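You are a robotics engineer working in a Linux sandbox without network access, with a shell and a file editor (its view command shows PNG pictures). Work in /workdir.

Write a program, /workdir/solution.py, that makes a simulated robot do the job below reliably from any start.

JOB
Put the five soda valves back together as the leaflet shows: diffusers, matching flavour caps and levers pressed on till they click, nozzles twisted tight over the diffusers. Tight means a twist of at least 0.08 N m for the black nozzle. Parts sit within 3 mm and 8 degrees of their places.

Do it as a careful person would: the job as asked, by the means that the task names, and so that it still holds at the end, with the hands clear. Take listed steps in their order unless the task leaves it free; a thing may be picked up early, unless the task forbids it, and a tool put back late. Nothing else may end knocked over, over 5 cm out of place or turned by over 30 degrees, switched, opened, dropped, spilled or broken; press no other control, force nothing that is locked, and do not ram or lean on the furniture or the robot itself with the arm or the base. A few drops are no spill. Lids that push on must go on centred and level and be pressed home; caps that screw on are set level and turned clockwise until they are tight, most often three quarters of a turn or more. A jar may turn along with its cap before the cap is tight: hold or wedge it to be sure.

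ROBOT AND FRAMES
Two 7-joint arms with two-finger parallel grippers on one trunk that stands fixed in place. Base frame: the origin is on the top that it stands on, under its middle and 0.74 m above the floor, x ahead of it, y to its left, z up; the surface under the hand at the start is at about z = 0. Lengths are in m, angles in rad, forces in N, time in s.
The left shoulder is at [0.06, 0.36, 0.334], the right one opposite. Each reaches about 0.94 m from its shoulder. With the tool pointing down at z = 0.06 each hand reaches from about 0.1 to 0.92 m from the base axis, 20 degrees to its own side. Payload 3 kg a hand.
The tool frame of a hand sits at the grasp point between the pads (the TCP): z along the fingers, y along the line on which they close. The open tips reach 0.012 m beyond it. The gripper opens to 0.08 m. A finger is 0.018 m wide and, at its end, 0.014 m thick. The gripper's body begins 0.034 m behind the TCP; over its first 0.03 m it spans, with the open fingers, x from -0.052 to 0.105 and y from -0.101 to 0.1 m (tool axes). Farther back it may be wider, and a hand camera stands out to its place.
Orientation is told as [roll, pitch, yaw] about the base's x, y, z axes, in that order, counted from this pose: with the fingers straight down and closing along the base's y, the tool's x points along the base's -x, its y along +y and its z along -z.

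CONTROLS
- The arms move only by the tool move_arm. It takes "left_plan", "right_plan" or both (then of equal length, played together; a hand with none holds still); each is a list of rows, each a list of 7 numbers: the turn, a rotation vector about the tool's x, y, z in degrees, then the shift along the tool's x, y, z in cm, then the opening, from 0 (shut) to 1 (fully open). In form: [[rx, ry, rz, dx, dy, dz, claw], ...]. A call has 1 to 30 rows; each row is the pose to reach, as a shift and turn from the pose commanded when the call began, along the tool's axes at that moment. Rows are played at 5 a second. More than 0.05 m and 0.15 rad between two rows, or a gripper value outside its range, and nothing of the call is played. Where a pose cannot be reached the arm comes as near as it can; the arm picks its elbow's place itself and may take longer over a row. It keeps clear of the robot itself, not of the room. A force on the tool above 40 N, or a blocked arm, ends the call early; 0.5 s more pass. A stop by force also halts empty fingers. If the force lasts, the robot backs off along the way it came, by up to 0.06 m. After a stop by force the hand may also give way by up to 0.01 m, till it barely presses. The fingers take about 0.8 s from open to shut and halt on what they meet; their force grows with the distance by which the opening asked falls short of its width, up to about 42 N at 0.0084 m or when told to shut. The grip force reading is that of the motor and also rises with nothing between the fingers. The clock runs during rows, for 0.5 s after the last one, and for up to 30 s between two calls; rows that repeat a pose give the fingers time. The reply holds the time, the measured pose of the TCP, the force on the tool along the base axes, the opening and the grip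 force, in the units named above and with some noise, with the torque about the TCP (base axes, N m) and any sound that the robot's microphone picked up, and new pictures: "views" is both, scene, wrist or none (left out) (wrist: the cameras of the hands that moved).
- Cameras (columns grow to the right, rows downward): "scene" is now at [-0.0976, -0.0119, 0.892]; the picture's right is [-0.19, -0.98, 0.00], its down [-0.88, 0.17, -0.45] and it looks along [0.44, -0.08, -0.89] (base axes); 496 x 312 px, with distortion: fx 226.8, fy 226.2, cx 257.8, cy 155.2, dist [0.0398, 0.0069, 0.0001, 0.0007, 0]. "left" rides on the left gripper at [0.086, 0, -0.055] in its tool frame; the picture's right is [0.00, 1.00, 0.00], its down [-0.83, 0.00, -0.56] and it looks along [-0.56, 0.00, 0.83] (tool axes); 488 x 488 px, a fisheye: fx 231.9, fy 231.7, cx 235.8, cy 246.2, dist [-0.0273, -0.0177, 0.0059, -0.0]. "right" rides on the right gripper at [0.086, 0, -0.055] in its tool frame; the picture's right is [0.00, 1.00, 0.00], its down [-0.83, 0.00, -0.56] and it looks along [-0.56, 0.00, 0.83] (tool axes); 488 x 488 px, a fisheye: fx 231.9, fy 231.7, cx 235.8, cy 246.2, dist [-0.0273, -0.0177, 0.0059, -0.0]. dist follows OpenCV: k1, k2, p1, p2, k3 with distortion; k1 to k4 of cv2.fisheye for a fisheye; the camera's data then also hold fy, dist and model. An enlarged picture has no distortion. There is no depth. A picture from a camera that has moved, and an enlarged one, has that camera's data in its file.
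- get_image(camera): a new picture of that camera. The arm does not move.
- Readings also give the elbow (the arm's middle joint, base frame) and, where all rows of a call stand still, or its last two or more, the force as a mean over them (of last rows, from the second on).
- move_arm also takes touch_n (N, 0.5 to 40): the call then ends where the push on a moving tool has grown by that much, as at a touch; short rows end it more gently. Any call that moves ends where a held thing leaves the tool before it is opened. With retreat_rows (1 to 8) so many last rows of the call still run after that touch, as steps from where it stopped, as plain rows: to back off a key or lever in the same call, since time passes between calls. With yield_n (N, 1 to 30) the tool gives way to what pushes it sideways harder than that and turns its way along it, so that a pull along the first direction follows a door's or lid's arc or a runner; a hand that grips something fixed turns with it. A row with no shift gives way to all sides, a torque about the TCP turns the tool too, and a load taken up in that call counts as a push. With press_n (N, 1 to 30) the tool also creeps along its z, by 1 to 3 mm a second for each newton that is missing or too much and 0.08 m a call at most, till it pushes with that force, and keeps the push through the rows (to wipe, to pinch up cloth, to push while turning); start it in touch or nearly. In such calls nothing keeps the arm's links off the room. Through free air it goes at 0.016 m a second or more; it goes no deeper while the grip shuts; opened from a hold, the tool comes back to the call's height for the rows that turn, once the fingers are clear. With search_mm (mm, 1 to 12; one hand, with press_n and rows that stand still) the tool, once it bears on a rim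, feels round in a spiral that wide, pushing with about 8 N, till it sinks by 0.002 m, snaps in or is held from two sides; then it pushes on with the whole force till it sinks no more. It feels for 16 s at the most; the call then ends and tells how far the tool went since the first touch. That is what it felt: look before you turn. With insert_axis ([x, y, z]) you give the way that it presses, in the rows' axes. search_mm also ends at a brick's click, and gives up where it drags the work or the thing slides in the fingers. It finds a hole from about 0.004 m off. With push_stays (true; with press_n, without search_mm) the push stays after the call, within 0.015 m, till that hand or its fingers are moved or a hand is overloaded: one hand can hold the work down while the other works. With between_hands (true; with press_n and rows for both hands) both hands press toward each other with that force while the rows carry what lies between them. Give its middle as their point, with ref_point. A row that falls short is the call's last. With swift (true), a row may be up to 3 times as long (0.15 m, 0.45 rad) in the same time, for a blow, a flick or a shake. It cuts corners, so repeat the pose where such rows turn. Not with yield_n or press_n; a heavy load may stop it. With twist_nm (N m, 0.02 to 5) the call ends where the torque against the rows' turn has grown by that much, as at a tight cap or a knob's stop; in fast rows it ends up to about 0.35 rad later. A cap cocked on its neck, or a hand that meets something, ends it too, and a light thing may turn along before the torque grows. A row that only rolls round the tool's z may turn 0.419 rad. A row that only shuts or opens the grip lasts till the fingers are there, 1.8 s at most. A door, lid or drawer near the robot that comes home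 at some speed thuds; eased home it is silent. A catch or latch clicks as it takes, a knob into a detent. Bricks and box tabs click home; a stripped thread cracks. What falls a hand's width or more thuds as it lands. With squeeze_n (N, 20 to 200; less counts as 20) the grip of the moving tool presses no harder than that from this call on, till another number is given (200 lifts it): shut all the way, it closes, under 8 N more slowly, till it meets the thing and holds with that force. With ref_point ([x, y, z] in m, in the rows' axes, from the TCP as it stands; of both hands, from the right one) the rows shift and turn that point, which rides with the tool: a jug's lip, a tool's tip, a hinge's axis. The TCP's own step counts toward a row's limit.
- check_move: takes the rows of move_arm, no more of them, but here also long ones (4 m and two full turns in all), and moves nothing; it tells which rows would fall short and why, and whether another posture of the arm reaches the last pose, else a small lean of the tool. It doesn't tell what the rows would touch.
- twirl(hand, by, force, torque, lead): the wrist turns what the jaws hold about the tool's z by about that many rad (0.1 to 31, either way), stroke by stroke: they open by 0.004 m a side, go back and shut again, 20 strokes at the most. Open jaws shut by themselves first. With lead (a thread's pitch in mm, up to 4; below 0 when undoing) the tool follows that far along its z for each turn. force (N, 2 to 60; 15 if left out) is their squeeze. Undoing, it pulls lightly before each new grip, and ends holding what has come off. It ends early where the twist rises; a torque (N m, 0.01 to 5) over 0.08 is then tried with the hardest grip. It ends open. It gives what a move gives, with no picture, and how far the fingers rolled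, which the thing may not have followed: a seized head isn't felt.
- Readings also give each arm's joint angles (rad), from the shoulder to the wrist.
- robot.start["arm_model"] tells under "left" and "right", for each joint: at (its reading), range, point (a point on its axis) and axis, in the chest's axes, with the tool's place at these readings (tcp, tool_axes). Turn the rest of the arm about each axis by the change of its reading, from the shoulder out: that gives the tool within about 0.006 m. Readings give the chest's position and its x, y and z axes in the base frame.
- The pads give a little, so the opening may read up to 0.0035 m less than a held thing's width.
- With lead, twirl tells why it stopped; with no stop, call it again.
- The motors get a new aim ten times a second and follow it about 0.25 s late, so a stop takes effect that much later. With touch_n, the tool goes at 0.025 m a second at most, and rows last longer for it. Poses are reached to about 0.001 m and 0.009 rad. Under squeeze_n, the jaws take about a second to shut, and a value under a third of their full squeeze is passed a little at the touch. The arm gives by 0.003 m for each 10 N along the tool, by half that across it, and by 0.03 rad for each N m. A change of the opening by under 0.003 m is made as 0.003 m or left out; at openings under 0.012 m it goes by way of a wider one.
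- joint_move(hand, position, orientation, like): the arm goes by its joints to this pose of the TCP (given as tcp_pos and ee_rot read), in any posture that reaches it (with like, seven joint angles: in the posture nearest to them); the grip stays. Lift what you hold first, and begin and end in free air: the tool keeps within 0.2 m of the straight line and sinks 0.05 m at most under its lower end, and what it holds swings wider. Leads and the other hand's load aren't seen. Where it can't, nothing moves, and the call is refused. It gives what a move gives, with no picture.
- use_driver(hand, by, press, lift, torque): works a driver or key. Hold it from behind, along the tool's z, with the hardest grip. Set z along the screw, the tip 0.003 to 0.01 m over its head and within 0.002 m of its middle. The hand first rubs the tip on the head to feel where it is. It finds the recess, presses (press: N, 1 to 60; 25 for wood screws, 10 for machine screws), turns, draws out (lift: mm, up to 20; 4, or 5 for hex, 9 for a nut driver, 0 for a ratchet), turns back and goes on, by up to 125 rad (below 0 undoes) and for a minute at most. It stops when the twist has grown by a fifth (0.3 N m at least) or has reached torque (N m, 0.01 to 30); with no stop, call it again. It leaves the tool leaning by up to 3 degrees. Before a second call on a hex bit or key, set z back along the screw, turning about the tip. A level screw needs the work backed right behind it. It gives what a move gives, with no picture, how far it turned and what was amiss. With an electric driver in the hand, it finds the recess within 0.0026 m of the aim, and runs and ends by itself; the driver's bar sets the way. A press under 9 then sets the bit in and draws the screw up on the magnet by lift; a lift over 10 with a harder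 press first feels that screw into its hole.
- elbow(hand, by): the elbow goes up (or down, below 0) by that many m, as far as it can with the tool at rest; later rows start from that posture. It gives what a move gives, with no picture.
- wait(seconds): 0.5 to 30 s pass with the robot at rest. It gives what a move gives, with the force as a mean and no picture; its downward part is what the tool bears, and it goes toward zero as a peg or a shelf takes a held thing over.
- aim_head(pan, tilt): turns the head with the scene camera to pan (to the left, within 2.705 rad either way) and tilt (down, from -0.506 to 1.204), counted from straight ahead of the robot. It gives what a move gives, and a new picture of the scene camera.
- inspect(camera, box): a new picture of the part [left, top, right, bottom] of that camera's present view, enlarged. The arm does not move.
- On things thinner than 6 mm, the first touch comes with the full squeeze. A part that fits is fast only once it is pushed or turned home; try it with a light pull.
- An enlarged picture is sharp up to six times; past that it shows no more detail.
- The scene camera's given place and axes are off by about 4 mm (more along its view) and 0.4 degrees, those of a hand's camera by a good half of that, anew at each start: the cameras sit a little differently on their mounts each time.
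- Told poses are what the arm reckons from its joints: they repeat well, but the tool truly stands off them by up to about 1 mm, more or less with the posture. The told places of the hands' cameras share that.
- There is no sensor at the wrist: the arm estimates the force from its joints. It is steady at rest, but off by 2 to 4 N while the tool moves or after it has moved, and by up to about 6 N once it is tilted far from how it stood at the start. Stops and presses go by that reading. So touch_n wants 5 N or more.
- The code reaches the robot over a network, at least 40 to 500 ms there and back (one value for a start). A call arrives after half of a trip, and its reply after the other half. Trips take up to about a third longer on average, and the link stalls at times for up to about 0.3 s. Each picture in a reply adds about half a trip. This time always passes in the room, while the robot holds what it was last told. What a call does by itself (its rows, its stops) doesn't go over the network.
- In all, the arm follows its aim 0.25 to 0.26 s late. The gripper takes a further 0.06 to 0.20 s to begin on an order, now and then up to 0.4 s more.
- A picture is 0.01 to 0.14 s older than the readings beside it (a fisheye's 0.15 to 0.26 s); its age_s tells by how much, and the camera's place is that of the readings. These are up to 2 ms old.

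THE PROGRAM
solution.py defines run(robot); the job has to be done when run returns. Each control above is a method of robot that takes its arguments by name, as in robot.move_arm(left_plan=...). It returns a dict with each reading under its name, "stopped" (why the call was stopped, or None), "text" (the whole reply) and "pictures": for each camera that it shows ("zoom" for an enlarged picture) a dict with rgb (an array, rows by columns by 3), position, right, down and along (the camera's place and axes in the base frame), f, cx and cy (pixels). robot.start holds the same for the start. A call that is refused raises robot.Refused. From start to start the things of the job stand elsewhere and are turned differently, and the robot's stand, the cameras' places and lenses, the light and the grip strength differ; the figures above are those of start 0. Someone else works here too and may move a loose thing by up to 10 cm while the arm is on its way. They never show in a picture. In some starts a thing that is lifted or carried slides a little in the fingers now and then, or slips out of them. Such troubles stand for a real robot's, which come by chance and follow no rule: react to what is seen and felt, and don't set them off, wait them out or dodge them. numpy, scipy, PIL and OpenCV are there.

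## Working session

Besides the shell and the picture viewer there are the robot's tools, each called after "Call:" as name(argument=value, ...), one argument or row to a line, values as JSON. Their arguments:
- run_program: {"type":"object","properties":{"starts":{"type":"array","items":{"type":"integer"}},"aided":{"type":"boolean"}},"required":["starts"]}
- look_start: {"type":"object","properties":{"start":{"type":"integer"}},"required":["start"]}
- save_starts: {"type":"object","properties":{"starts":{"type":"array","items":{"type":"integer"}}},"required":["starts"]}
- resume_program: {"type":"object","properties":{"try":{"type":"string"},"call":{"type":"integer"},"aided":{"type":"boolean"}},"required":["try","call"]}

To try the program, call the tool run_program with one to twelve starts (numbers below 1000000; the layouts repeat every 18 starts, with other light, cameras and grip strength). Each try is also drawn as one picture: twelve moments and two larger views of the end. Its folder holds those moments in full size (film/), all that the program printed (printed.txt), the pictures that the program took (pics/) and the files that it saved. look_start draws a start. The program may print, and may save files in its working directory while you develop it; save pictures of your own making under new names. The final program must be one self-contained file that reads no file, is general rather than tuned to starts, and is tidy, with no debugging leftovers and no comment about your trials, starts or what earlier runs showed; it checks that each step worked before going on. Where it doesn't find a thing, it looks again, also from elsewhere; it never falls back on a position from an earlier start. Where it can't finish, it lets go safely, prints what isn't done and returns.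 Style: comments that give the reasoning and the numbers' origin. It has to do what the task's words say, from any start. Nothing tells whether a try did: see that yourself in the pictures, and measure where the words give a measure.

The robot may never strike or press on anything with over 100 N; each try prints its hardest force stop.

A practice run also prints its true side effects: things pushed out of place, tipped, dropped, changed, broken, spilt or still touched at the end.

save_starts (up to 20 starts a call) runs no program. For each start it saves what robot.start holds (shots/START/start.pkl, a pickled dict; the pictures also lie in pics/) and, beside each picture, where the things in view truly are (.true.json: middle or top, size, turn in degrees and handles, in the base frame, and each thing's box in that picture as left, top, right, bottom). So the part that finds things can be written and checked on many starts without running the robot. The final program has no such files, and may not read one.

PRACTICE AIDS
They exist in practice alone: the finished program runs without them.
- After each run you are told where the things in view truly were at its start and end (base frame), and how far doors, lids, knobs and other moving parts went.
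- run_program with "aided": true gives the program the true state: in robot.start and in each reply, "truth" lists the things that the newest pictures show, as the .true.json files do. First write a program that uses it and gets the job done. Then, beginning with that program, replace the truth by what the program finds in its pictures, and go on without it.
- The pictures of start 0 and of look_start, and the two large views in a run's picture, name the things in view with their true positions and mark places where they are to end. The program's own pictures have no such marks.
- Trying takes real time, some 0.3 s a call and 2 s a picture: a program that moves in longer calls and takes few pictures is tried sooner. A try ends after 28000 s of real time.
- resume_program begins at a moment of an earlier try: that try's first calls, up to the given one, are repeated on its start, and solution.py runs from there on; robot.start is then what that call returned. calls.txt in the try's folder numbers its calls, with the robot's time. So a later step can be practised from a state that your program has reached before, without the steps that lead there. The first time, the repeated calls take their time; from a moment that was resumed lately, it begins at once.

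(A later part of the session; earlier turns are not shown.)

```bash
cd /workdir && cat src/c_arm.py src/d_plan.py
```

```text
# ----------------------------------------------------------------------------------- the arms

FULL_GAP = 0.08
ROW_SHIFT, ROW_TURN = 0.04, 0.135       # a little under what one row may hold
# From the arm model. The elbow stands beside the axes of upper arm and forearm, and the wrist
# behind the TCP and beside the tool's axis.
UPPER_ARM, FOREARM, ELBOW_ASIDE, WRIST_BACK, WRIST_ASIDE = 0.316, 0.384, 0.0825, 0.207, 0.088


def tool_axes(yaw, pitch=0.0):
    """Fingers down. A pitch above 0 tilts them toward the camera's side and lifts the camera."""
    return about_z(yaw) @ np.diag([-1.0, 1.0, -1.0]) @ about_y(pitch)


def raised(frame, height):
    return level(z=height) @ frame


def backed(tool, length):
    return tool @ level(z=-length)


def turn_of(axes):
    return Rotation.from_matrix(axes).as_rotvec()


def rows_needed(start, end):
    step = start.inverse() @ end
    return max(np.linalg.norm(step.origin) / ROW_SHIFT, np.linalg.norm(turn_of(step.axes)) / ROW_TURN)


def shares(count):
    return np.linspace(0, 1, int(count) + 2)[1:]


class Arm:
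    def __init__(self, robot, name):
        self.robot, self.name = robot, name
        self.side = 1 if name == 'left' else -1
        model = robot.start['arm_model'][name]
        self.shoulder = np.add(robot.start['chest position'], model['point'][0])
        self.senses = np.resize([-self.side, 1], 7)     # the two arms count their turns mirrored
        # Some of each range is kept in hand, and elbow and wrist are never stretched straight.
        low, high = np.transpose(model['range'])
        spare = np.array([0.3, 0.1, 0.1, 0.015, 0.2, 0.1, 0.12])
        self.ranges = np.maximum(low + spare, [-np.inf, -np.inf, -np.inf, 0.9, -np.inf, 0.2, -np.inf]), high - spare
        # From here its camera sees its half of the table, and the other arm passes underneath.
        self.rest = Frame(self.shoulder + [0.25, 0, 0.286], tool_axes(0, np.radians(22)))
        self.reading = robot.start
        self.opening = FULL_GAP
        self.trim = np.zeros(6)
        self.clicks = 0
        self.first_tool = self.tool
        self.load = None        # the part in the fingers, in the tool's frame

    @property
    def tool(self):
        turn = Rotation.from_euler('xyz', self.reading[f'{self.name}_ee_rot']).as_matrix()
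        return Frame(np.array(self.reading[f'{self.name}_tcp_pos']), turn @ tool_axes(0))

    @property
    def angles(self):
        return np.array(self.reading[f'{self.name}_joint angles'])

    @property
    def gap(self):
        return self.reading[f'{self.name}_finger_gap']

    @property
    def held(self):
        return self.load.within(self.tool)

    @property
    def resting(self):
        return np.linalg.norm(self.tool.origin - self.rest.origin) < 0.01

    # Where it can go

    def links(self, angles):
        """The frames of elbow, wrist and tool for these joint angles."""
        bearing, lean, swivel, bend, twist, nod, roll = angles * self.senses
        elbow = (level(*self.shoulder, bearing) @ tilted(lean)
                 @ level(0, 0, UPPER_ARM, swivel) @ level(ELBOW_ASIDE) @ tilted(bend))
        wrist = elbow @ level(-ELBOW_ASIDE, 0, FOREARM, twist) @ tilted(nod)
        return elbow, wrist, wrist @ level(-WRIST_ASIDE, 0, WRIST_BACK, roll)

    def posture(self, tool):
        """The joint angles that reach a pose with the elbow straight up, or None."""
        upper, fore = np.hypot([UPPER_ARM, FOREARM], ELBOW_ASIDE)
        upper_kink, fore_kink = np.arctan2(ELBOW_ASIDE, [UPPER_ARM, FOREARM])
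        flange, z = backed(tool, WRIST_BACK).origin - self.shoulder, tool.axes[:, 2]
        wrist, forearm = flange, flange * [1, 1, 0]
        for _ in range(12):
            # The wrist stands on the side from which the forearm comes, and that depends on it.
            before, wrist = wrist, flange - WRIST_ASIDE * unit(forearm - (forearm @ z) * z)
            length = np.linalg.norm(wrist)
            if not 0.1 < length < upper + fore:
                return None
            at_shoulder = np.arccos((upper ** 2 + length ** 2 - fore ** 2) / (2 * upper * length))
            lean = np.arccos(wrist[2] / length) - at_shoulder - upper_kink
            bend = np.arccos((length ** 2 - upper ** 2 - fore ** 2) / (2 * upper * fore)) + upper_kink + fore_kink
            axes = about_z(heading(wrist)) @ about_y(lean + bend)
            forearm = axes[:, 2]
            if np.linalg.norm(wrist - before) < 0.0003:
                hand = axes.T @ tool.axes
                angles = self.senses * [heading(wrist), lean, 0, bend, heading(hand[:, 2]),
                                        np.arccos(hand[2, 2]), np.arctan2(hand[2, 1], -hand[2, 0])]
                low, high = self.ranges
                angles = low + (angles - low) % (2 * np.pi)
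                return angles if (angles < high).all() else None
        return None

    def posture_above(self, tool, height):
        """Over a pose; at the ends of the arm's reach, a little farther out or in."""
        out = unit((tool.origin - self.shoulder)[:2])
        postures = (self.posture(level(*shift * out, max(height - tool.origin[2], 0)) @ tool)
                    for shift in (0, 0.02, -0.02, 0.05, -0.05, -0.1))
        return next((angles for angles in postures if angles is not None), None)

    def ways(self, goal):
        """Lists of postures that lead up, across and down to a pose, the lowest way first. The
        hand turns on the way across or, where there is no room for that, before or after it."""
        for height in (0.0, 0.13, 0.17, 0.24, 0.33, 0.42):
            up, down = self.posture_above(self.tool, height), self.posture_above(goal, height)
            if up is not None and down is not None:
                for turn in (up, np.r_[up[:6], down[6]], np.r_[down[:6], up[6]]):
                    yield [self.angles, up, turn, down, self.posture(goal)]

    def rows(self, way):
        steps = [self.tool.inverse() @ pose for pose in way]
        return {f'{self.name}_plan': [
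            np.r_[np.degrees(turn_of(step.axes)), 100 * step.origin, self.opening / FULL_GAP].tolist()
            for step in steps]}

    def accepts(self, way):
        """The robot's own verdict, which also knows its body and the other arm."""
        return 'fall short' not in self.robot.check_move(**self.rows(way))['text']

    # Moving

    def call(self, control, **arguments):
        try:
            self.reading = control(**arguments)
        except self.robot.Refused as refusal:
            raise Barred(f'the {self.name} arm refused: {refusal}') from refusal
        self.clicks += any(sound in str(self.reading.get('heard')) for sound in ('snap', 'click'))
        if self.load and self.gap < 0.002:
            lost, self.load = self.load, None
            raise Setback(f'the {lost.name} slipped out of the fingers')
        return self.reading

    def swing(self, postures, goal):
        """Go by the joints. Along rows the elbow would wander outward as the hand turns."""
        stops = []
        for start, end in itertools.pairwise(postures):
            change = np.abs(end - start)
            if change.max() > 0.04:
                # In legs of 0.8 rad the tool stays as near the straight line as the control demands.
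                stops += [start + share * (end - start) for share in shares(change[:4].max() / 0.8)]
        legs = [(angles, self.links(angles)[2]) for angles in stops[:-1]] + [(postures[-1], goal)]
        for angles, tool in legs:
            orientation = Rotation.from_matrix(tool.axes @ tool_axes(0)).as_euler('xyz')
            reply = self.call(self.robot.joint_move, hand=self.name, position=tool.origin.tolist(),
                              orientation=orientation.tolist(), like=angles.tolist())
            if reply['stopped']:
                raise Setback(reply['stopped'])
        # The arm follows 0.25 s late, and a picture is as much older than its readings.
        self.call(self.robot.wait, seconds=0.5)

    def play(self, way, **options):
        return self.call(self.robot.move_arm, **self.rows(way), **options)

    def follow(self, way, **options):
        """A row at rest ends a way, so that the reading tells where the next one begins."""
        reply = self.play(way + way[-1:], **options)
        if reply['stopped'] or np.linalg.norm(self.tool.origin - way[-1].origin) > 0.005:
            raise Setback(reply['stopped'] or f'the {self.name} arm fell short')

    def move(self, goal, **options):
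        """Go straight to a pose."""
        start = self.tool
        step = start.inverse() @ goal
        self.follow([start @ Frame(s * step.origin, Rotation.from_rotvec(s * turn_of(step.axes)).as_matrix())
                     for s in shares(rows_needed(start, goal))], **options)

    def settle(self, goal, **options):
        """One move ends up to about 1 mm off; moving by what is left gets nearer."""
        for _ in range(3):
            self.move(goal, **options)
            if np.hypot(*(self.tool.origin - goal.origin)[:2]) < 0.0005:
                break

    def set_fingers(self, opening):
        self.opening = opening
        self.play([self.tool])

    def press(self, force, rows=4, **options):
        """Push straight down, however the hand is tilted."""
        down = (-self.tool.axes[2]).tolist()
        return self.play(rows * [self.tool], press_n=force, insert_axis=down, **options)

    # Looking

    def picture(self, data):
        # The pads give, so the fingers stand a little wider than the reading says.
        hand = [solid.within(self.tool) for solid in hand_solids(self.gap + 0.001)]
        return Picture(data, self.trim, hand[:HAND_IN_VIEW])

    def look(self):
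        return self.picture(self.robot.get_image(camera=self.name)['pictures'][self.name])

    def enlarge(self, points):
        """The camera rides on the hand, so its very first view serves to aim an enlarged one."""
        wide = Picture(self.robot.start['pictures'][self.name])
        points = self.first_tool.outward(self.tool.inward(points))
        return self.picture(enlarged(self.robot, self.name, wide, points))

    def close_up(self, part, around):
        return self.enlarge(np.vstack([solid.box_corners(around) for solid in part.solids()]))

# ----------------------------------------------------------------------------------- planning

LIFT = 0.03             # frees a part from its pin or socket; the rack's, at 0.02, are the deepest
TIP_CLEARANCE = 0.003
PITCHES = np.radians([0, 15, 30, 48])


class Scene:
    """What stands where."""

    def __init__(self, table, block, rack, leaflet):
        self.table, self.block, self.rack, self.leaflet = table, block, rack, leaflet
        self.flavours = []      # of the valves
        self.loose = []
        self.fitted = {}        # by kind and valve

    def seat(self, kind, valve):
        return self.block @ seat_of(kind, valve)

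    def open_valves(self, kind):
        return [valve for valve in range(5) if (kind, valve) not in self.fitted]

    def things(self, without=None):
        placed = ((self.block, block_solids()), (self.rack, rack_solids()),
                  (self.leaflet, leaflet_solids()), (level(), robot_solids()))
        things = [solid.within(frame) for frame, solids in placed for solid in solids]
        for parts, margin in ((self.fitted.values(), 0.002), (self.loose, 0.004)):
            things += [solid for part in parts if part is not without for solid in part.solids(margin)]
        return things

    def obstacles(self, without=None):
        """The things, the table, and walls: what stands beyond the table's rim is not known."""
        (_, right), (back, left) = self.table
        wide = (-2, 2)
        return self.things(without) + [
            box(wide, wide, (-1, 0), 0.001), box((back, 2), wide, wide, 0.01),
            box(wide, (left, 2), wide, 0.01), box(wide, (-2, right), wide, 0.01)]


@cache
def hand_skin(gap):
    """Points all over the hand, closer together on its smaller solids."""
    return np.vstack([solid.skin(np.clip(0.5 * solid.half.min(), 0.005, 0.012))
                      for solid in hand_solids(gap)])


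def crowding(arm, angles, gap, obstacles, load=None):
    """How near a posture comes to the obstacles: 0 in the open, infinite if it cannot be taken."""
    if angles is None:
        return np.inf
    elbow, wrist, tool = arm.links(angles)
    carried = [solid.corners() for solid in load.solids()] if load else []
    skin = tool.outward(np.vstack([hand_skin(round(gap, 3)), *carried]))
    # Balls of 0.065 cover the housings of the wrist and the forearm.
    balls = np.vstack([tool.outward(np.outer([-0.16, -0.21, -0.26], UP)), np.linspace(wrist.origin, elbow.origin, 8)])
    points, radii = np.vstack([skin, balls]), np.repeat([0, 0.065], [len(skin), len(balls)])
    low, high = (points - radii[:, None]).min(0) - 0.03, (points + radii[:, None]).max(0) + 0.03
    bottoms, total = points[:, 2] - radii - 0.03, 0.0
    for solid in obstacles:
        if (solid.bounds[0] < high).all() and (solid.bounds[1] > low).all():
            near = bottoms < solid.bounds[1][2]
            room = (solid.distance(points[near]) - radii[near]).min() - solid.margin
            if room < 0:
                return np.inf
            total += np.exp(-room / 0.005)
    return total


def is_clear(arm, postures, obstacles):
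    """Whether a way is free, tried in steps that move the hand by 0.02 at the most."""
    gap = max(arm.gap, arm.opening)
    return all(crowding(arm, start + share * (end - start), gap, obstacles, arm.load) < np.inf
               for start, end in itertools.pairwise(postures)
               for share in shares((np.abs(end - start) * [35, 35, 5, 25, 12, 12, 6]).max()))


def hover(tool):
    """Where the hand comes from and leaves to. From there its camera has the part in full view."""
    return backed(raised(tool, LIFT), 0.035)


def turned(tool, centre, count):
    """A pose swung round an upright axis in equal steps."""
    return [level(*centre, yaw) @ level(*-centre) @ tool
            for yaw in np.linspace(0, 2 * np.pi, count, endpoint=False)]


def ranked(arm, tools, gap, obstacles):
    """The poses that the arm can take and leave, the best first, and the cost of the best.
    Other things being equal, the camera stays on the robot's side, where the rings are."""
    costs = np.array([crowding(arm, arm.posture(tool), gap, obstacles) + 0.1 * tool.axes[0, 0] for tool in tools])
    for k in np.flatnonzero(costs < np.inf):
        costs[k] += crowding(arm, arm.posture(hover(tools[k])), gap, obstacles)
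        if arm.posture(raised(tools[k], LIFT)) is None:
            costs[k] = np.inf
    return [tools[k] for k in costs.argsort() if costs[k] < np.inf], costs.min()


def grips(part, pitch):
    """Lists of poses to grip a part in. Those of one list all hold it in the same way."""
    point = part.frame.outward(UP * part.kind.grip)
    # A pitched finger dips with the corner of its tip.
    dip = -hand_solids(0)[0].within(Frame(np.zeros(3), tool_axes(0, pitch))).bounds[0][2]
    point[2] = max(point[2], part.bottom + dip + TIP_CLEARANCE)
    if part.kind is not LEVER:
        return [turned(Frame(point, tool_axes(0, pitch)), point, 24)]
    yaw = heading(part.frame.axes[:, 0])
    return [[tool] for tool in turned(Frame(point, tool_axes(yaw, pitch)), point, 2)]


def placings(load, target):
    """The poses that put a held part there. A lever stays the way round that it was in the rack."""
    return turned(target @ load.frame.inverse(), target.origin, 1 if load.kind is LEVER else 24)


def grip_opening(load):
    return load.width + 0.014


def release_opening(load):
    return load.width + 0.008


@dataclass
class Transfer:
    cost: float
    arm: Arm
    part: Part
    grips: list
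    target: Frame
    valve: int | None = None


def transfers(scene, arms, part, pitch, targets):
    """All ways to bring a part straight to one of the targets, which are listed by valve."""
    obstacles = scene.obstacles(without=part)
    for arm, tools in itertools.product(arms, grips(part, pitch)):
        load = part.within(tools[0].inverse())
        tools, grip_cost = ranked(arm, tools, grip_opening(load), obstacles)
        for valve, target in targets.items() if tools else ():
            places, cost = ranked(arm, placings(load, target), release_opening(load), obstacles)
            if places:
                yield Transfer(grip_cost + cost, arm, part, tools, target, valve)


def free_spots(scene, arms, part):
    """Places on the table with room all round, the roomiest first; one in the reach of both
    hands comes before one that only one hand reaches."""
    (_, right), (back, left) = scene.table
    points = np.array(list(itertools.product(np.arange(0.1, back, 0.03), np.arange(right, left, 0.03), [0.05])))
    room = np.min([solid.distance(points - 0.04 * UP) for solid in scene.obstacles(without=part)
                   if solid.bounds[1][2] > 0], axis=0)
    hands = np.array([sum(arm.posture(Frame(point + 0.07 * UP, tool_axes(0))) is not None for arm in arms)
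                      for point in points])
    order = np.argsort(-np.minimum(room, 0.15) - 0.05 * hands)
    return [level(*points[k, :2]) for k in order if hands[k] and room[k] > 0.05]


def plan(scene, arms, kind):
    """The next transfer: a part straight to its seat, with the hand as upright as can be;
    failing that, a part to a spot on the table from which it can go on."""
    def seats(part):
        return {valve: scene.seat(kind, valve) for valve in scene.open_valves(kind)
                if kind is not CAP or scene.flavours[valve] == part.colour}

    parts = [part for part in scene.loose if part.kind is kind and seats(part)]
    for pitch in PITCHES:
        found = [t for part in parts for t in transfers(scene, arms, part, pitch, seats(part))]
        if found:
            # The valve that the fewest parts can get to is served before they are used up.
            return min(found, key=lambda t: (len({o.part for o in found if o.valve == t.valve}), t.cost))
    for part, pitch in itertools.product(parts, PITCHES) if kind is not LEVER else ():
        for spot in free_spots(scene, arms, part)[:12]:
            moved = replace(part, frame=spot)
            step = min(transfers(scene, arms, part, pitch, {None: spot}), key=lambda t: t.cost, default=None)
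            if step and any(transfers(scene, arms, moved, 0.0, seats(part))):
                return step
    return None
```

```bash
cd /workdir && cat src/e_job.py src/z_debug.py tools/tr.sh tools/dev.py
```

```text
# ------------------------------------------------------------------------------------ the job

ORDER = (DIFFUSER, NOZZLE, CAP, LEVER)
MOST_SETBACKS = 3
LIGHT_PUSH = 6          # just clear of the 2 to 4 N by which the force reading is off
FIRM_PUSH = 28          # push fits take up to 24 N, and the reading may be 4 N high
TIGHT = 0.22            # N m; well over the 0.08 asked for, as the twist is only estimated
SURE = 0.5              # the share of a part's edges that has to show for it to be there


class Job:
    def __init__(self, robot):
        self.robot = robot
        self.arms = [Arm(robot, 'left'), Arm(robot, 'right')]
        self.scene = None
        self.blocks = {}        # the block's frame as each arm reckons it

    def run(self):
        self.get_to_know_the_place()
        setbacks = 0
        for kind in ORDER:
            while self.scene.open_valves(kind):
                try:
                    self.next_step(kind)
                except Setback as setback:
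                    setbacks += 1
                    if setbacks > MOST_SETBACKS:
                        raise
                    print(f'Looking again: {setback}')
                    self.recover()
        self.rest(*self.arms)

    # Getting about

    def travel(self, arm, goal):
        # On the move the hand keeps 0.008 farther off things than it does at work.
        obstacles = self.scene.obstacles()
        wider = [replace(solid, margin=solid.margin + 0.008) for solid in obstacles]
        ways = list(arm.ways(goal)) if arm.posture(goal) is not None else []
        way = next((way for solids in (wider, obstacles) for way in ways if is_clear(arm, way, solids)), None)
        if not way:
            raise Barred(f'the {arm.name} arm finds no clear way')
        arm.swing(way, goal)

    def approach(self, arm, tools):
        """Hover over the first of the poses that the arm can really get to; gives that pose."""
        for tool in tools[:10]:
            with suppress(Barred):
                self.travel(arm, hover(tool))
                if arm.accepts([raised(tool, LIFT), tool]):
                    return tool
        raise Barred(f'the {arm.name} arm does not get there')

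    def rest(self, *arms):
        for arm in arms:
            if not arm.resting:
                self.travel(arm, arm.rest)

    # Looking

    def overview(self):
        """Enlarged pictures from the resting hands: each of its own side and of the middle."""
        pictures = []
        for arm in self.arms:
            for ys in ((0.05, 0.75), (-0.3, 0.3)):
                corners = list(itertools.product((0.02, 0.75), arm.side * np.array(ys), [0]))
                pictures.append(arm.enlarge(corners))
        return pictures

    def head_view(self):
        wide = Picture(self.robot.aim_head(pan=0, tilt=1.05)['pictures']['scene'])
        return [Picture(enlarged(self.robot, 'scene', wide, list(itertools.product((0.05, 0.8), ys, [0]))))
                for ys in ((-0.1, 0.75), (-0.75, 0.1))]

    def get_to_know_the_place(self):
        for arm in self.arms:
            # Nothing is mapped yet, so the hands first rise well over the leaflet's 0.28.
            arm.move(raised(arm.tool, 0.42 - arm.tool.origin[2]))
            arm.swing([arm.angles, arm.posture(arm.rest)], arm.rest)
        pictures = self.overview()
        low, high = table_bounds(pictures + self.head_view(), grid((0, 0.95), (-1, 1)))
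        cells, frames = grid(*zip(low, high)), []
        for name, pattern in (('block', BLOCK_PATTERN), ('rack', RACK_PATTERN), ('leaflet', LEAFLET_PATTERN)):
            frame, score = locate(pictures, cells, pattern)
            if score < 0.3:
                raise Setback(f'the {name} is not in view')
            frames.append(frame)
        self.scene = Scene((low, high), *frames)
        self.survey(pictures)
        for arm in self.arms:
            self.calibrate(arm)
            self.rest(arm)
        pictures = self.overview()
        self.scene.flavours = ring_flavours(pictures, cells, self.scene.block)
        self.survey(pictures)

    def calibrate(self, arm):
        scene, pictures = self.scene, []
        for yaw, height in ((-70, 0.07), (0, 0.13), (0, 0.05), (80, 0.07), (155, 0.1)):
            axes = tool_axes(-arm.side * np.radians(yaw))
            with suppress(Barred):
                self.approach(arm, [scene.block @ Frame(np.array([x, y, height]), axes)
                                    for y in sorted(VALVE_YS, key=abs) for x in (CAP.row, 0)])
                pictures.append(arm.look())
        arm.trim, block, support = calibrate(pictures, scene.block, scene.things())
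        self.blocks[arm] = block
        if len(pictures) < 3 or support < SURE:
            raise Setback(f'the {arm.name} camera does not show the rings well enough')
        scene.block = level(*block.origin[:2], 0, heading(block.axes[:, 0]))

    def survey(self, pictures):
        scene = self.scene
        low, high = scene.table
        cells = grid(*zip(low + 0.02, high - 0.02))
        scene.rack = locate(pictures, cells, RACK_PATTERN)[0]
        scene.loose = find_levers(pictures, scene.rack)
        scene.loose += find_parts(pictures, cells, scene.things())

    # Handling

    def next_step(self, kind):
        transfer = plan(self.scene, self.arms, kind)
        if not transfer:
            raise Setback(f'no {kind.name} is in view and in reach')
        arm = transfer.arm
        self.rest(*(other for other in self.arms if other is not arm))
        self.pick(arm, transfer.part, transfer.grips)
        if transfer.valve is None:
            self.set_down(arm, transfer.target)
        else:
            self.fit(arm, transfer.valve)

    def pick(self, arm, part, tools):
        scene = self.scene
        arm.set_fingers(grip_opening(part.within(tools[0].inverse())))
        grip = self.approach(arm, tools)
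        seen, support = fit_standing(arm.close_up(part, 0.013), part, 0.011, scene.things(without=part))
        if support < SURE:
            raise Setback(f'the {part.name} is not where it was')
        grip = level(*seen.middle - part.middle) @ grip
        arm.move(raised(grip, LIFT))
        arm.move(grip, touch_n=12)
        arm.set_fingers(0.0)
        # The pads centre the part and turn it square to them; along them it stays where it is.
        load = seen.within(level(*arm.tool.inward(grip.origin) * [1, 0, 1]) @ grip.inverse())
        # The pads give, so the opening reads up to 0.0035 under the width.
        if not -0.0045 < arm.gap - load.width < 0.002:
            raise Setback(f'the fingers missed the {part.name}')
        arm.load = load
        scene.loose.remove(part)
        self.leave(arm)

    def leave(self, arm):
        way = [raised(arm.tool, LIFT * share) for share in (0.2, 0.55, 1)] + [hover(arm.tool)]
        arm.follow(way)

    def carry(self, arm, target):
        tools, _ = ranked(arm, placings(arm.load, target), release_opening(arm.load), self.scene.obstacles())
        return self.approach(arm, tools)

    def let_go(self, arm):
        load, arm.load = arm.load, None
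        arm.set_fingers(release_opening(load))

    def set_down(self, arm, target):
        tool = self.carry(arm, target)
        arm.move(raised(tool, LIFT))
        arm.move(raised(tool, 0.003), touch_n=12)
        arm.press(LIGHT_PUSH)
        self.scene.loose.append(replace(arm.load, frame=target))
        self.let_go(arm)
        self.leave(arm)

    def fit(self, arm, valve):
        scene, load, clicks = self.scene, arm.load, arm.clicks
        self.carry(arm, scene.seat(load.kind, valve))
        seat = self.put_on(arm, valve)
        for force in () if load.kind is NOZZLE else (16, FIRM_PUSH):
            arm.press(force)
            if arm.clicks > clicks:
                break
        scene.fitted[load.kind, valve] = replace(load, frame=seat)
        self.let_go(arm)
        self.leave(arm)
        self.secure(arm, load.kind, valve, fast=arm.clicks > clicks)

    def put_on(self, arm, valve):
        """Lower the held part into the mouth of its seat; gives the seat as the arm sees it."""
        kind = arm.load.kind
        for search in (4, 6, 9):
            seat = fit_block(arm.look(), self.blocks[arm], self.scene.things() + arm.held.solids()) @ seat_of(kind, valve)
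            part, support = fit_held(arm.close_up(arm.held, 0.008), arm.held, arm.tool)
            arm.load = part.within(arm.tool.inverse())
            # The hand turns by the least that brings the part upright.
            upright = Rotation.from_rotvec(np.cross(part.axis, UP)).as_matrix() @ part.frame.axes
            home = Frame(seat.origin, seat.axes if kind is LEVER else upright) @ arm.load.frame.inverse()
            arm.move(raised(home, LIFT + 0.003), touch_n=12)
            arm.settle(raised(home, kind.mouth - kind.seat + 0.003), touch_n=12)
            arm.press(LIGHT_PUSH, rows=10)
            if arm.held.frame.origin[2] > kind.mouth - 0.002:
                arm.press(10, search_mm=search)
            if arm.held.frame.origin[2] < kind.mouth - 0.0015:
                if arm.held.frame.origin[2] > kind.seat + 0.004:
                    arm.press(LIGHT_PUSH + 2, rows=8)
                return seat
            self.leave(arm)
        raise Setback(f'the {arm.load.name} does not go on')

    def secure(self, arm, kind, valve, fast):
        """Look at a part on its seat, and twist or push it till it is fast and right down."""
        scene = self.scene
        part = scene.fitted[kind, valve]
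        for _ in range(4):
            seen, support = fit_seated(arm.close_up(part, 0.01), part, scene.things(without=part))
            if support < SURE:
                del scene.fitted[kind, valve]
                raise Setback(f'the {part.name} is not on its seat')
            if fast and seen.bottom - part.bottom < 0.003:
                return
            fast = self.tighten(arm, part) if kind is NOZZLE else self.push_home(arm, seen, part)
            self.leave(arm)
        print(f'The {part.name} on the {scene.flavours[valve]} valve may not be fast.')

    def tighten(self, arm, nozzle):
        point = nozzle.frame.outward(UP * (NOZZLE.grip + 0.004))
        arm.set_fingers(grip_opening(nozzle))
        tools, _ = ranked(arm, turned(Frame(point, tool_axes(0)), point, 12), arm.opening, self.scene.obstacles(nozzle))
        grip = self.approach(arm, tools)
        arm.settle(grip, touch_n=12)
        reply = arm.call(self.robot.twirl, hand=arm.name, by=9, force=30, torque=TIGHT, lead=4)
        arm.set_fingers(grip_opening(nozzle))
        return 'torque asked for' in (reply['stopped'] or '')

    def push_home(self, arm, seen, part):
        """Push on its top with the tips of the shut fingers."""
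        clicks, point = arm.clicks, seen.frame.outward(UP * (seen.kind.height + 0.014))
        arm.set_fingers(0.0)
        tools, _ = ranked(arm, turned(Frame(point, tool_axes(0)), point, 4), 0.0, self.scene.obstacles(part))
        arm.move(self.approach(arm, tools), touch_n=12)
        for force in (LIGHT_PUSH, 16, FIRM_PUSH):
            arm.press(force)
        return arm.clicks > clicks

    def recover(self):
        for arm in self.arms:
            if not arm.resting:
                if arm.load:
                    with suppress(Setback):
                        self.leave(arm)
                    self.set_down(arm, free_spots(self.scene, [arm], arm.load)[0])
                else:
                    arm.set_fingers(min(arm.gap + 0.008, FULL_GAP))
                    with suppress(Setback):
                        self.leave(arm)
                self.rest(arm)
        self.survey(self.overview())


def run(robot):
    job = Job(robot)
    try:
        job.run()
    except Setback as setback:
        print(f'Not finished: {setback}')


# ================= DEBUG HOOKS (development only)
import pickle as _pk, time as _t, traceback as _tb
np.set_printoptions(precision=4, suppress=True, linewidth=200)
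_LOG = []; _S = {'n': 0, 'truth': None, 'clock': 0, 't0': _t.time()}
def _say(*a):
    with open('trace.txt', 'a') as f: print(f"[{_S['n']} {_S['clock']:.0f}s]", *a, file=f)
class _Spy:
    def __init__(s, robot): s._r = robot; s.start = robot.start; s.Refused = robot.Refused
    def __getattr__(s, name):
        def call(**kw):
            r = getattr(s._r, name)(**kw); _S['n'] += 1
            if r.get('truth'): _S['truth'] = r['truth']
            _S['clock'] = r.get('clock', _S['clock'])
            h = kw.get('hand') or next((k[:-5] for k in kw if k.endswith('_plan')), None)
            if name == 'check_move':
                if 'short' in r['text']: _say('  CHECK', r['text'][:260])
            elif h and 'clock' in r:
                extra = [l[:200] for l in r['text'].split('\n') if not l.startswith(('clock', 'left_', 'right_', 'chest', 'head pan', 'left joints', 'right joints', 'stops so'))]
                _say('   .', name[:5], h[0], {k: v for k, v in kw.items() if not k.endswith(('_plan', 'axis', 'hand', 'position', 'orientation', 'like'))} or '', *[r[h + k] for k in ('_tcp_pos', '_ee_rot', '_contact_force', '_finger_gap')], 'j3', r[h + '_joint angles'][2], 'el', r[h + '_elbow'][2], extra or '', r['stopped'] if name == 'twirl' else '')
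            return r
        return call
def _near(part):
    T = [t for t in _S['truth'] or [] if t['name'].endswith(part.kind.name)]
    if not T: return ''
    t = min(T, key=lambda t: np.linalg.norm(part.middle - t['centre']))
    return f"vs truth {np.round((part.middle - t['centre']) * 1000, 1)} tilt {t['tilt']} {t['name']}"
def _wrap(name, tell):
    old = globals()[name]
    def new(*a, **k):
        t = _t.time(); r = old(*a, **k); _LOG.append((name, _S['n'], _freeze(a), _freeze(r), _S['truth'])); _say(name, tell(a, r), '%.1fs' % (_t.time() - t)); return r
    globals()[name] = new
def _freeze(x):
    if isinstance(x, Picture):
        d = dict(x.data); key = id(x.data['rgb'])
        d['rgb'] = _S.setdefault(key, (x.data['rgb'], cv2.imencode('.png', np.asarray(x.data['rgb']))[1]))[1]
        step = x.told.inverse() @ x.camera
        return ('@Picture', d, np.r_[step.origin, turn_of(step.axes)], _freeze(x.screens))
    if isinstance(x, Frame): return ('@Frame', x.origin, x.axes)
    if isinstance(x, Solid): return ('@Solid', _freeze(x.frame), x.half, x.margin, x.rounding)
    if isinstance(x, Kind): return ('@Kind', x.name)
    if isinstance(x, Part): return ('@Part', _freeze(x.kind), x.colour, _freeze(x.frame))
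    if isinstance(x, Scene): return ('@Scene', _freeze(vars(x)))
    if isinstance(x, (Arm, Transfer)): return None
    if isinstance(x, dict): return {_freeze(k): _freeze(v) for k, v in x.items()}
    if isinstance(x, (list, tuple)): return type(x)(_freeze(v) for v in x)
    if isinstance(x, np.ndarray) and x.ndim == 3: return ('@grid', x[0, 0], x[-1, -1])
    return x
for _n in [n for n in globals() if n in ('fit_standing', 'fit_held', 'fit_seated', 'fit_loose')]:
    _wrap(_n, lambda a, r: f"{r[0].name} {r[0].middle} sup {r[1]:.2f} moved {np.round((r[0].middle - a[1].middle) * 1000, 1)} axis {r[0].axis.round(2)} {_near(r[0])}")
_wrap('fit_block', lambda a, r: np.round((r.origin - a[1].origin) * 1000, 2))
_wrap('calibrate', lambda a, r: f"{len(a[0])} views trim {r[0]} block {r[1].origin} {heading(r[1].axes[:, 0]):.4f} sup {r[2]:.2f}")
_wrap('locate', lambda a, r: f"{r[0].origin} {heading(r[0].axes[:, 0]):.3f} {r[1]:.2f}")
_wrap('table_bounds', lambda a, r: r)
_wrap('ring_flavours', lambda a, r: r)
_wrap('find_parts', lambda a, r: [f"{p.name} {p.middle[:2].round(3)}" for p in r])
_wrap('find_levers', lambda a, r: [p.middle[:2].round(3) for p in r])
_wrap('plan', lambda a, r: r and f"{r.part.name} {r.part.middle[:2]} {r.arm.name} valve {r.valve} to {r.target.origin} grips {len(r.grips)} pitch {np.degrees(np.arcsin(r.grips[0].axes[2,0])):.0f} cost {r.cost:.2f}")
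_run = run
def print(*a, _p=print, **k):
    _p(*a, **k)
    if 'file' not in k: _say('PRINT', *a)
def run(robot):
    try: _run(_Spy(robot))
    finally:
        _pk.dump(_LOG, open('log.pkl', 'wb')); print('calls', _S['n'], 'clock', _S['clock'], 'real %.0f' % (_t.time() - _S['t0']))
#!/bin/sh
# tr.sh run from to
awk -v a=$2 -v b=$3 '{n=substr($1,2)+0} n>=a && n<=b' /workdir/runs/$1*/trace.txt | sed -E "s/; the commanded pose is now the measured one//; s/stopped in row [0-9]+ \((left|right) hand\): //; s/the (left|right) tool went since the first touch/went/; s/, or is held from two sides//; s/ el [0-9.]+//; s/   +/ /g; s/, / /g" | cut -c1-${W:-260}
import sys,pickle,glob,time,os
sys.path.insert(0,'/workdir/tools')
for f in sorted(glob.glob('/workdir/src/[a-y]_*.py')): exec(compile(open(f).read(),f,'exec'))
def toolframe(r,h): return Frame(np.array(r[h+'_tcp_pos']),Rotation.from_euler('xyz',r[h+'_ee_rot']).as_matrix()@np.diag([-1.,1,-1]))
def overlay(pic,part,text='',size=360,screens=()):
    e=part.edges(pic.eye,[*screens,*pic.screens]); px=pic.project(part.frame.outward(e[:,:3]))
    if not len(px): px=pic.project(part.middle[None])
    c=(px.max(0)+px.min(0))/2; w=max(np.ptp(px,axis=0).max()*0.85,30); s=size/2/w
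    im=cv2.warpAffine(np.ascontiguousarray(pic.data['rgb'][...,::-1]),np.array([[s,0,size/2-s*c[0]],[0,s,size/2-s*c[1]]]),(size,size),flags=cv2.INTER_CUBIC)
    im=(255*(im/255.)**0.7).astype(np.uint8)
    for p in (px-c)*s+size/2: cv2.circle(im,(int(round(p[0])),int(round(p[1]))),1,(0,0,255) if part.colour not in('red','orange') else (0,255,0),-1)
    for k,t in enumerate(text.split('\n')): cv2.putText(im,t,(2,12+13*k),0,0.42,(0,255,255))
    return im
def mont(ims,cols,out='/tmp/a.png'):
    H=max(i.shape[0] for i in ims);W=max(i.shape[1] for i in ims); M=np.zeros((-(-len(ims)//cols)*H,cols*W,3),np.uint8)
    for k,i in enumerate(ims): M[k//cols*H:k//cols*H+i.shape[0],k%cols*W:k%cols*W+i.shape[1]]=i
    cv2.imwrite(out,M)
def thaw(x):
    if isinstance(x,tuple) and x and isinstance(x[0],str) and x[0].startswith('@'):
        k=x[0][1:]
        if k=='Picture':
            d=dict(x[1]); d['rgb']=cv2.imdecode(d['rgb'],1); return Picture(d,x[2],thaw(x[3]))
        if k=='Kind': return globals()[x[1].upper()]
        if k=='grid': return grid(*zip(x[1],x[2]+CELL/2))
        if k=='Scene':
            s=Scene.__new__(Scene); vars(s).update(thaw(x[1])); return s
        return globals()[k](*map(thaw,x[1:]))
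    if isinstance(x,dict): return {thaw(k):thaw(v) for k,v in x.items()}
    if isinstance(x,(list,tuple)): return type(x)(thaw(v) for v in x)
    return x
def entries(run,*names):
    for name,n,a,r,truth in pickle.load(open(glob.glob(f'/workdir/runs/{run}*/log.pkl')[0],'rb')):
        if name in names: yield name,n,thaw(a),thaw(r),truth
np.set_printoptions(precision=4,suppress=True,linewidth=200)
```

```bash
cd /workdir && ls runs | tail -12; for r in runs/015*; do echo == $r; cat $r/printed.txt | cut -c1-200; grep -n -B3 "fell short" $r/trace.txt | cut -c1-250 | head -12; done
```

```text
010_start32
011_start2
012_start2
013_start2
014_start2
014_start8
015_start1
015_start11
015_start13
015_start15
015_start17
015_start3
== runs/015_start1
Looking again: the left arm fell short
Looking again: the left arm fell short
Looking again: no diffuser is in view and in reach
Not finished: no diffuser is in view and in reach
calls 192 clock 268.3 real 244
55-[87 114s]    . move_ l {'press_n': 16} [0.3653, -0.2658, 0.0708] [-0.009, -0.005, 0.007] [1.1, 6.3, 15.7] 0.0168 j3 0.014 el 0.4978 ['heard: snap'] 
56-[88 116s]    . move_ l  [0.3655, -0.2658, 0.0707] [-0.005, -0.002, 0.007] [-0.2, -0.4, 0.0] 0.0257 j3 0.014 el 0.4978  
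57-[89 118s]    . move_ l  [0.3638, -0.2653, 0.1278] [-0.005, -0.002, 0.007] [0.0, 0.1, 0.7] 0.0257 j3 0.017 el 0.5269  
58:[89 118s] PRINT Looking again: the left arm fell short
--
108-[148 206s]    . move_ l {'press_n': 16} [0.3646, -0.13, 0.073] [0.002, 0.256, -0.002] [-0.7, 6.4, 15.6] 0.017 j3 0.049 el 0.5589 ['heard: snap'] 
109-[149 208s]    . move_ l  [0.3645, -0.1299, 0.0729] [0.0, 0.256, -0.004] [0.1, -1.0, -0.4] 0.026 j3 0.051 el 0.5589  
110-[150 209s]    . move_ l  [0.373, -0.1296, 0.1308] [0.0, 0.255, -0.004] [0.4, -0.8, -1.1] 0.026 j3 0.044 el 0.5829  
111:[150 209s] PRINT Looking again: the left arm fell short
== runs/015_start11
Looking again: the right arm fell short
Looking again: the right arm does not get there
Looking again: the right arm does not get there
Not finished: the right arm does not get there
calls 143 clock 165.4 real 145
55-[87 97s]    . move_ r {'press_n': 28} [0.3659, 0.2063, 0.0709] [0.005, 0.003, 0.001] [-5.6, -14.3, 28.8] 0.0166 j3 0.0 el 0.534 ['heard: snap'] 
56-[88 99s]    . move_ r  [0.3658, 0.2062, 0.0708] [0.005, 0.005, 0.001] [1.4, -1.3, 0.4] 0.0266 j3 0.0 el 0.534  
57-[89 100s]    . move_ r  [0.3655, 0.2057, 0.1233] [0.005, 0.003, 0.001] [1.1, -1.4, -0.9] 0.0266 j3 0.003 el 0.56  
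58:[89 100s] PRINT Looking again: the right arm fell short
== runs/015_start13
Looking again: the right arm fell short
Looking again: the right arm does not get there
Looking again: the right arm does not get there
Not finished: the right arm does not get there
calls 138 clock 215.4 real 179
55-[87 130s]    . move_ r {'press_n': 28} [0.3661, 0.2063, 0.0697] [0.007, 0.004, -0.002] [-3.3, -11.7, 26.1] 0.0173 j3 0.012 el 0.5341 ['heard: snap'] 
56-[88 133s]    . move_ r  [0.3662, 0.2063, 0.0697] [0.003, 0.004, 0.0] [0.3, -1.9, 1.0] 0.0262 j3 0.012 el 0.5341  
57-[89 134s]    . move_ r  [0.3651, 0.2052, 0.1229] [0.005, 0.004, 0.0] [1.9, 0.1, -0.7] 0.0262 j3 0.016 el 0.5599  
58:[89 134s] PRINT Looking again: the right arm fell short
== runs/015_start15
Looking again: the left arm fell short
Looking again: the right arm fell short
Looking again: the left arm fell short
Not finished: the left arm fell short
calls 193 clock 233.8 real 209
60-[95 107s]    . move_ l {'press_n': 28} [0.3665, -0.1657, 0.0692] [-0.005, -0.009, 0.002] [-5.1, 11.8, 27.6] 0.0173 j3 0.012 el 0.5542 ['heard: snap'] 
61-[96 109s]    . move_ l  [0.3666, -0.1656, 0.0691] [-0.003, -0.007, 0.002] [-0.3, 1.3, 1.0] 0.0262 j3 0.012 el 0.5542  
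62-[97 110s]    . move_ l  [0.3656, -0.1657, 0.1222] [-0.005, -0.007, 0.002] [0.4, 0.8, 0.7] 0.0262 j3 0.017 el 0.5789  
63:[97 110s] PRINT Looking again: the left arm fell short
--
87-[126 148s]    . move_ r {'press_n': 28} [0.3663, 0.1063, 0.0686] [0.002, -0.002, 0.0] [-3.3, -8.5, 28.1] 0.0167 j3 -0.009 el 0.577 ['heard: snap'] 
88-[127 149s]    . move_ r  [0.3662, 0.1061, 0.0686] [0.0, -0.002, 0.0] [1.3, 0.9, 0.9] 0.0269 j3 -0.009 el 0.577  
89-[128 150s]    . move_ r  [0.3652, 0.1065, 0.122] [0.0, -0.002, 0.0] [1.4, 0.2, -0.1] 0.0269 j3 -0.007 el 0.6021  
90:[128 150s] PRINT Looking again: the right arm fell short
--
116-[159 191s]    . move_ l {'press_n': 28} [0.3665, -0.0298, 0.073] [0.0, 0.269, 0.001] [-5.6, 6.5, 28.2] 0.0167 j3 0.016 el 0.5942 ['heard: snap'] 
117-[160 192s]    . move_ l  [0.3664, -0.0297, 0.073] [0.0, 0.267, 0.003] [1.6, 0.4, 1.5] 0.0258 j3 0.017 el 0.595  
== runs/015_start17
Looking again: the left arm fell short
Looking again: the right arm fell short
Looking again: the left arm fell short
Not finished: the left arm fell short
calls 193 clock 233.5 real 217
63-[95 108s]    . move_ l {'press_n': 28} [0.3153, -0.1158, 0.0682] [-0.004, -0.001, 0.002] [-2.4, 11.3, 27.4] 0.0171 j3 0.03 el 0.5841 ['heard: snap'] 
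64-[96 110s]    . move_ l  [0.3152, -0.1157, 0.068] [-0.005, 0.0, 0.002] [-0.1, 1.2, 1.4] 0.0262 j3 0.031 el 0.5841  
65-[97 111s]    . move_ l  [0.3145, -0.1154, 0.1231] [-0.005, 0.0, 0.002] [-0.5, 0.1, 1.1] 0.0262 j3 0.04 el 0.6101  
66:[97 111s] PRINT Looking again: the left arm fell short
--
91-[127 149s]    . move_ r {'press_n': 16} [0.3157, 0.156, 0.0702] [0.002, -0.003, 0.004] [-3.7, -6.5, 14.6] 0.0171 j3 0.012 el 0.5699 ['heard: snap'] 
92-[128 151s]    . move_ r  [0.3157, 0.1559, 0.0701] [0.002, -0.003, 0.004] [-1.0, -0.2, -0.2] 0.0262 j3 0.012 el 0.5699  
93-[129 152s]    . move_ r  [0.3154, 0.1562, 0.1287] [0.004, -0.003, 0.004] [-0.6, 0.8, -0.8] 0.0262 j3 0.019 el 0.597  
94:[129 152s] PRINT Looking again: the right arm fell short
--
119-[159 190s]    . move_ l {'press_n': 28} [0.3154, 0.0202, 0.0701] [0.0, 0.26, 0.004] [-5.3, 7.0, 25.2] 0.0175 j3 0.089 el 0.6182 ['heard: snap'] 
120-[160 191s]    . move_ l  [0.3154, 0.0202, 0.0701] [0.0, 0.262, 0.004] [-0.6, 0.0, 0.0] 0.0262 j3 0.091 el 0.6179  
== runs/015_start3
Looking again: the right arm fell short
Looking again: the right arm fell short
Looking again: the left arm fell short
Not finished: the left arm fell short
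calls 216 clock 344.0 real 258
59-[94 140s]    . move_ r {'press_n': 28} [0.366, 0.1059, 0.0694] [0.002, -0.004, -0.007] [-3.8, -10.1, 26.4] 0.0172 j3 0.017 el 0.5781 ['heard: snap'] 
60-[95 142s]    . move_ r  [0.366, 0.1058, 0.0693] [0.0, -0.002, -0.005] [0.1, -0.3, 1.2] 0.0261 j3 0.019 el 0.5781  
61-[96 144s]    . move_ r  [0.3655, 0.1054, 0.123] [0.0, -0.002, -0.005] [0.2, -0.4, -0.4] 0.0261 j3 0.026 el 0.6031  
62:[96 144s] PRINT Looking again: the right arm fell short
--
105-[147 228s]    . move_ r {'press_n': 16} [0.3659, 0.0379, 0.0707] [0.002, 0.0, -0.005] [-3.6, -6.0, 14.0] 0.0168 j3 0.016 el 0.6002 ['heard: snap'] 
106-[148 229s]    . move_ r  [0.3658, 0.0378, 0.0706] [0.002, 0.0, -0.005] [0.7, -0.5, 0.3] 0.0257 j3 0.016 el 0.6002  
107-[149 231s]    . move_ r  [0.3651, 0.0384, 0.1301] [0.002, 0.0, -0.005] [-0.4, -1.0, 0.0] 0.0257 j3 0.024 el 0.6261  
108:[149 231s] PRINT Looking again: the right arm fell short
--
133-[179 282s]    . move_ l {'press_n': 16} [0.3662, -0.1662, 0.0732] [0.0, 0.26, -0.002] [0.7, 2.2, 15.2] 0.0172 j3 0.038 el 0.542 ['heard: snap'] 
134-[180 284s]    . move_ l  [0.3662, -0.1662, 0.073] [0.002, 0.262, -0.004] [0.1, -0.8, 0.5] 0.0261 j3 0.04 el 0.542  
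```

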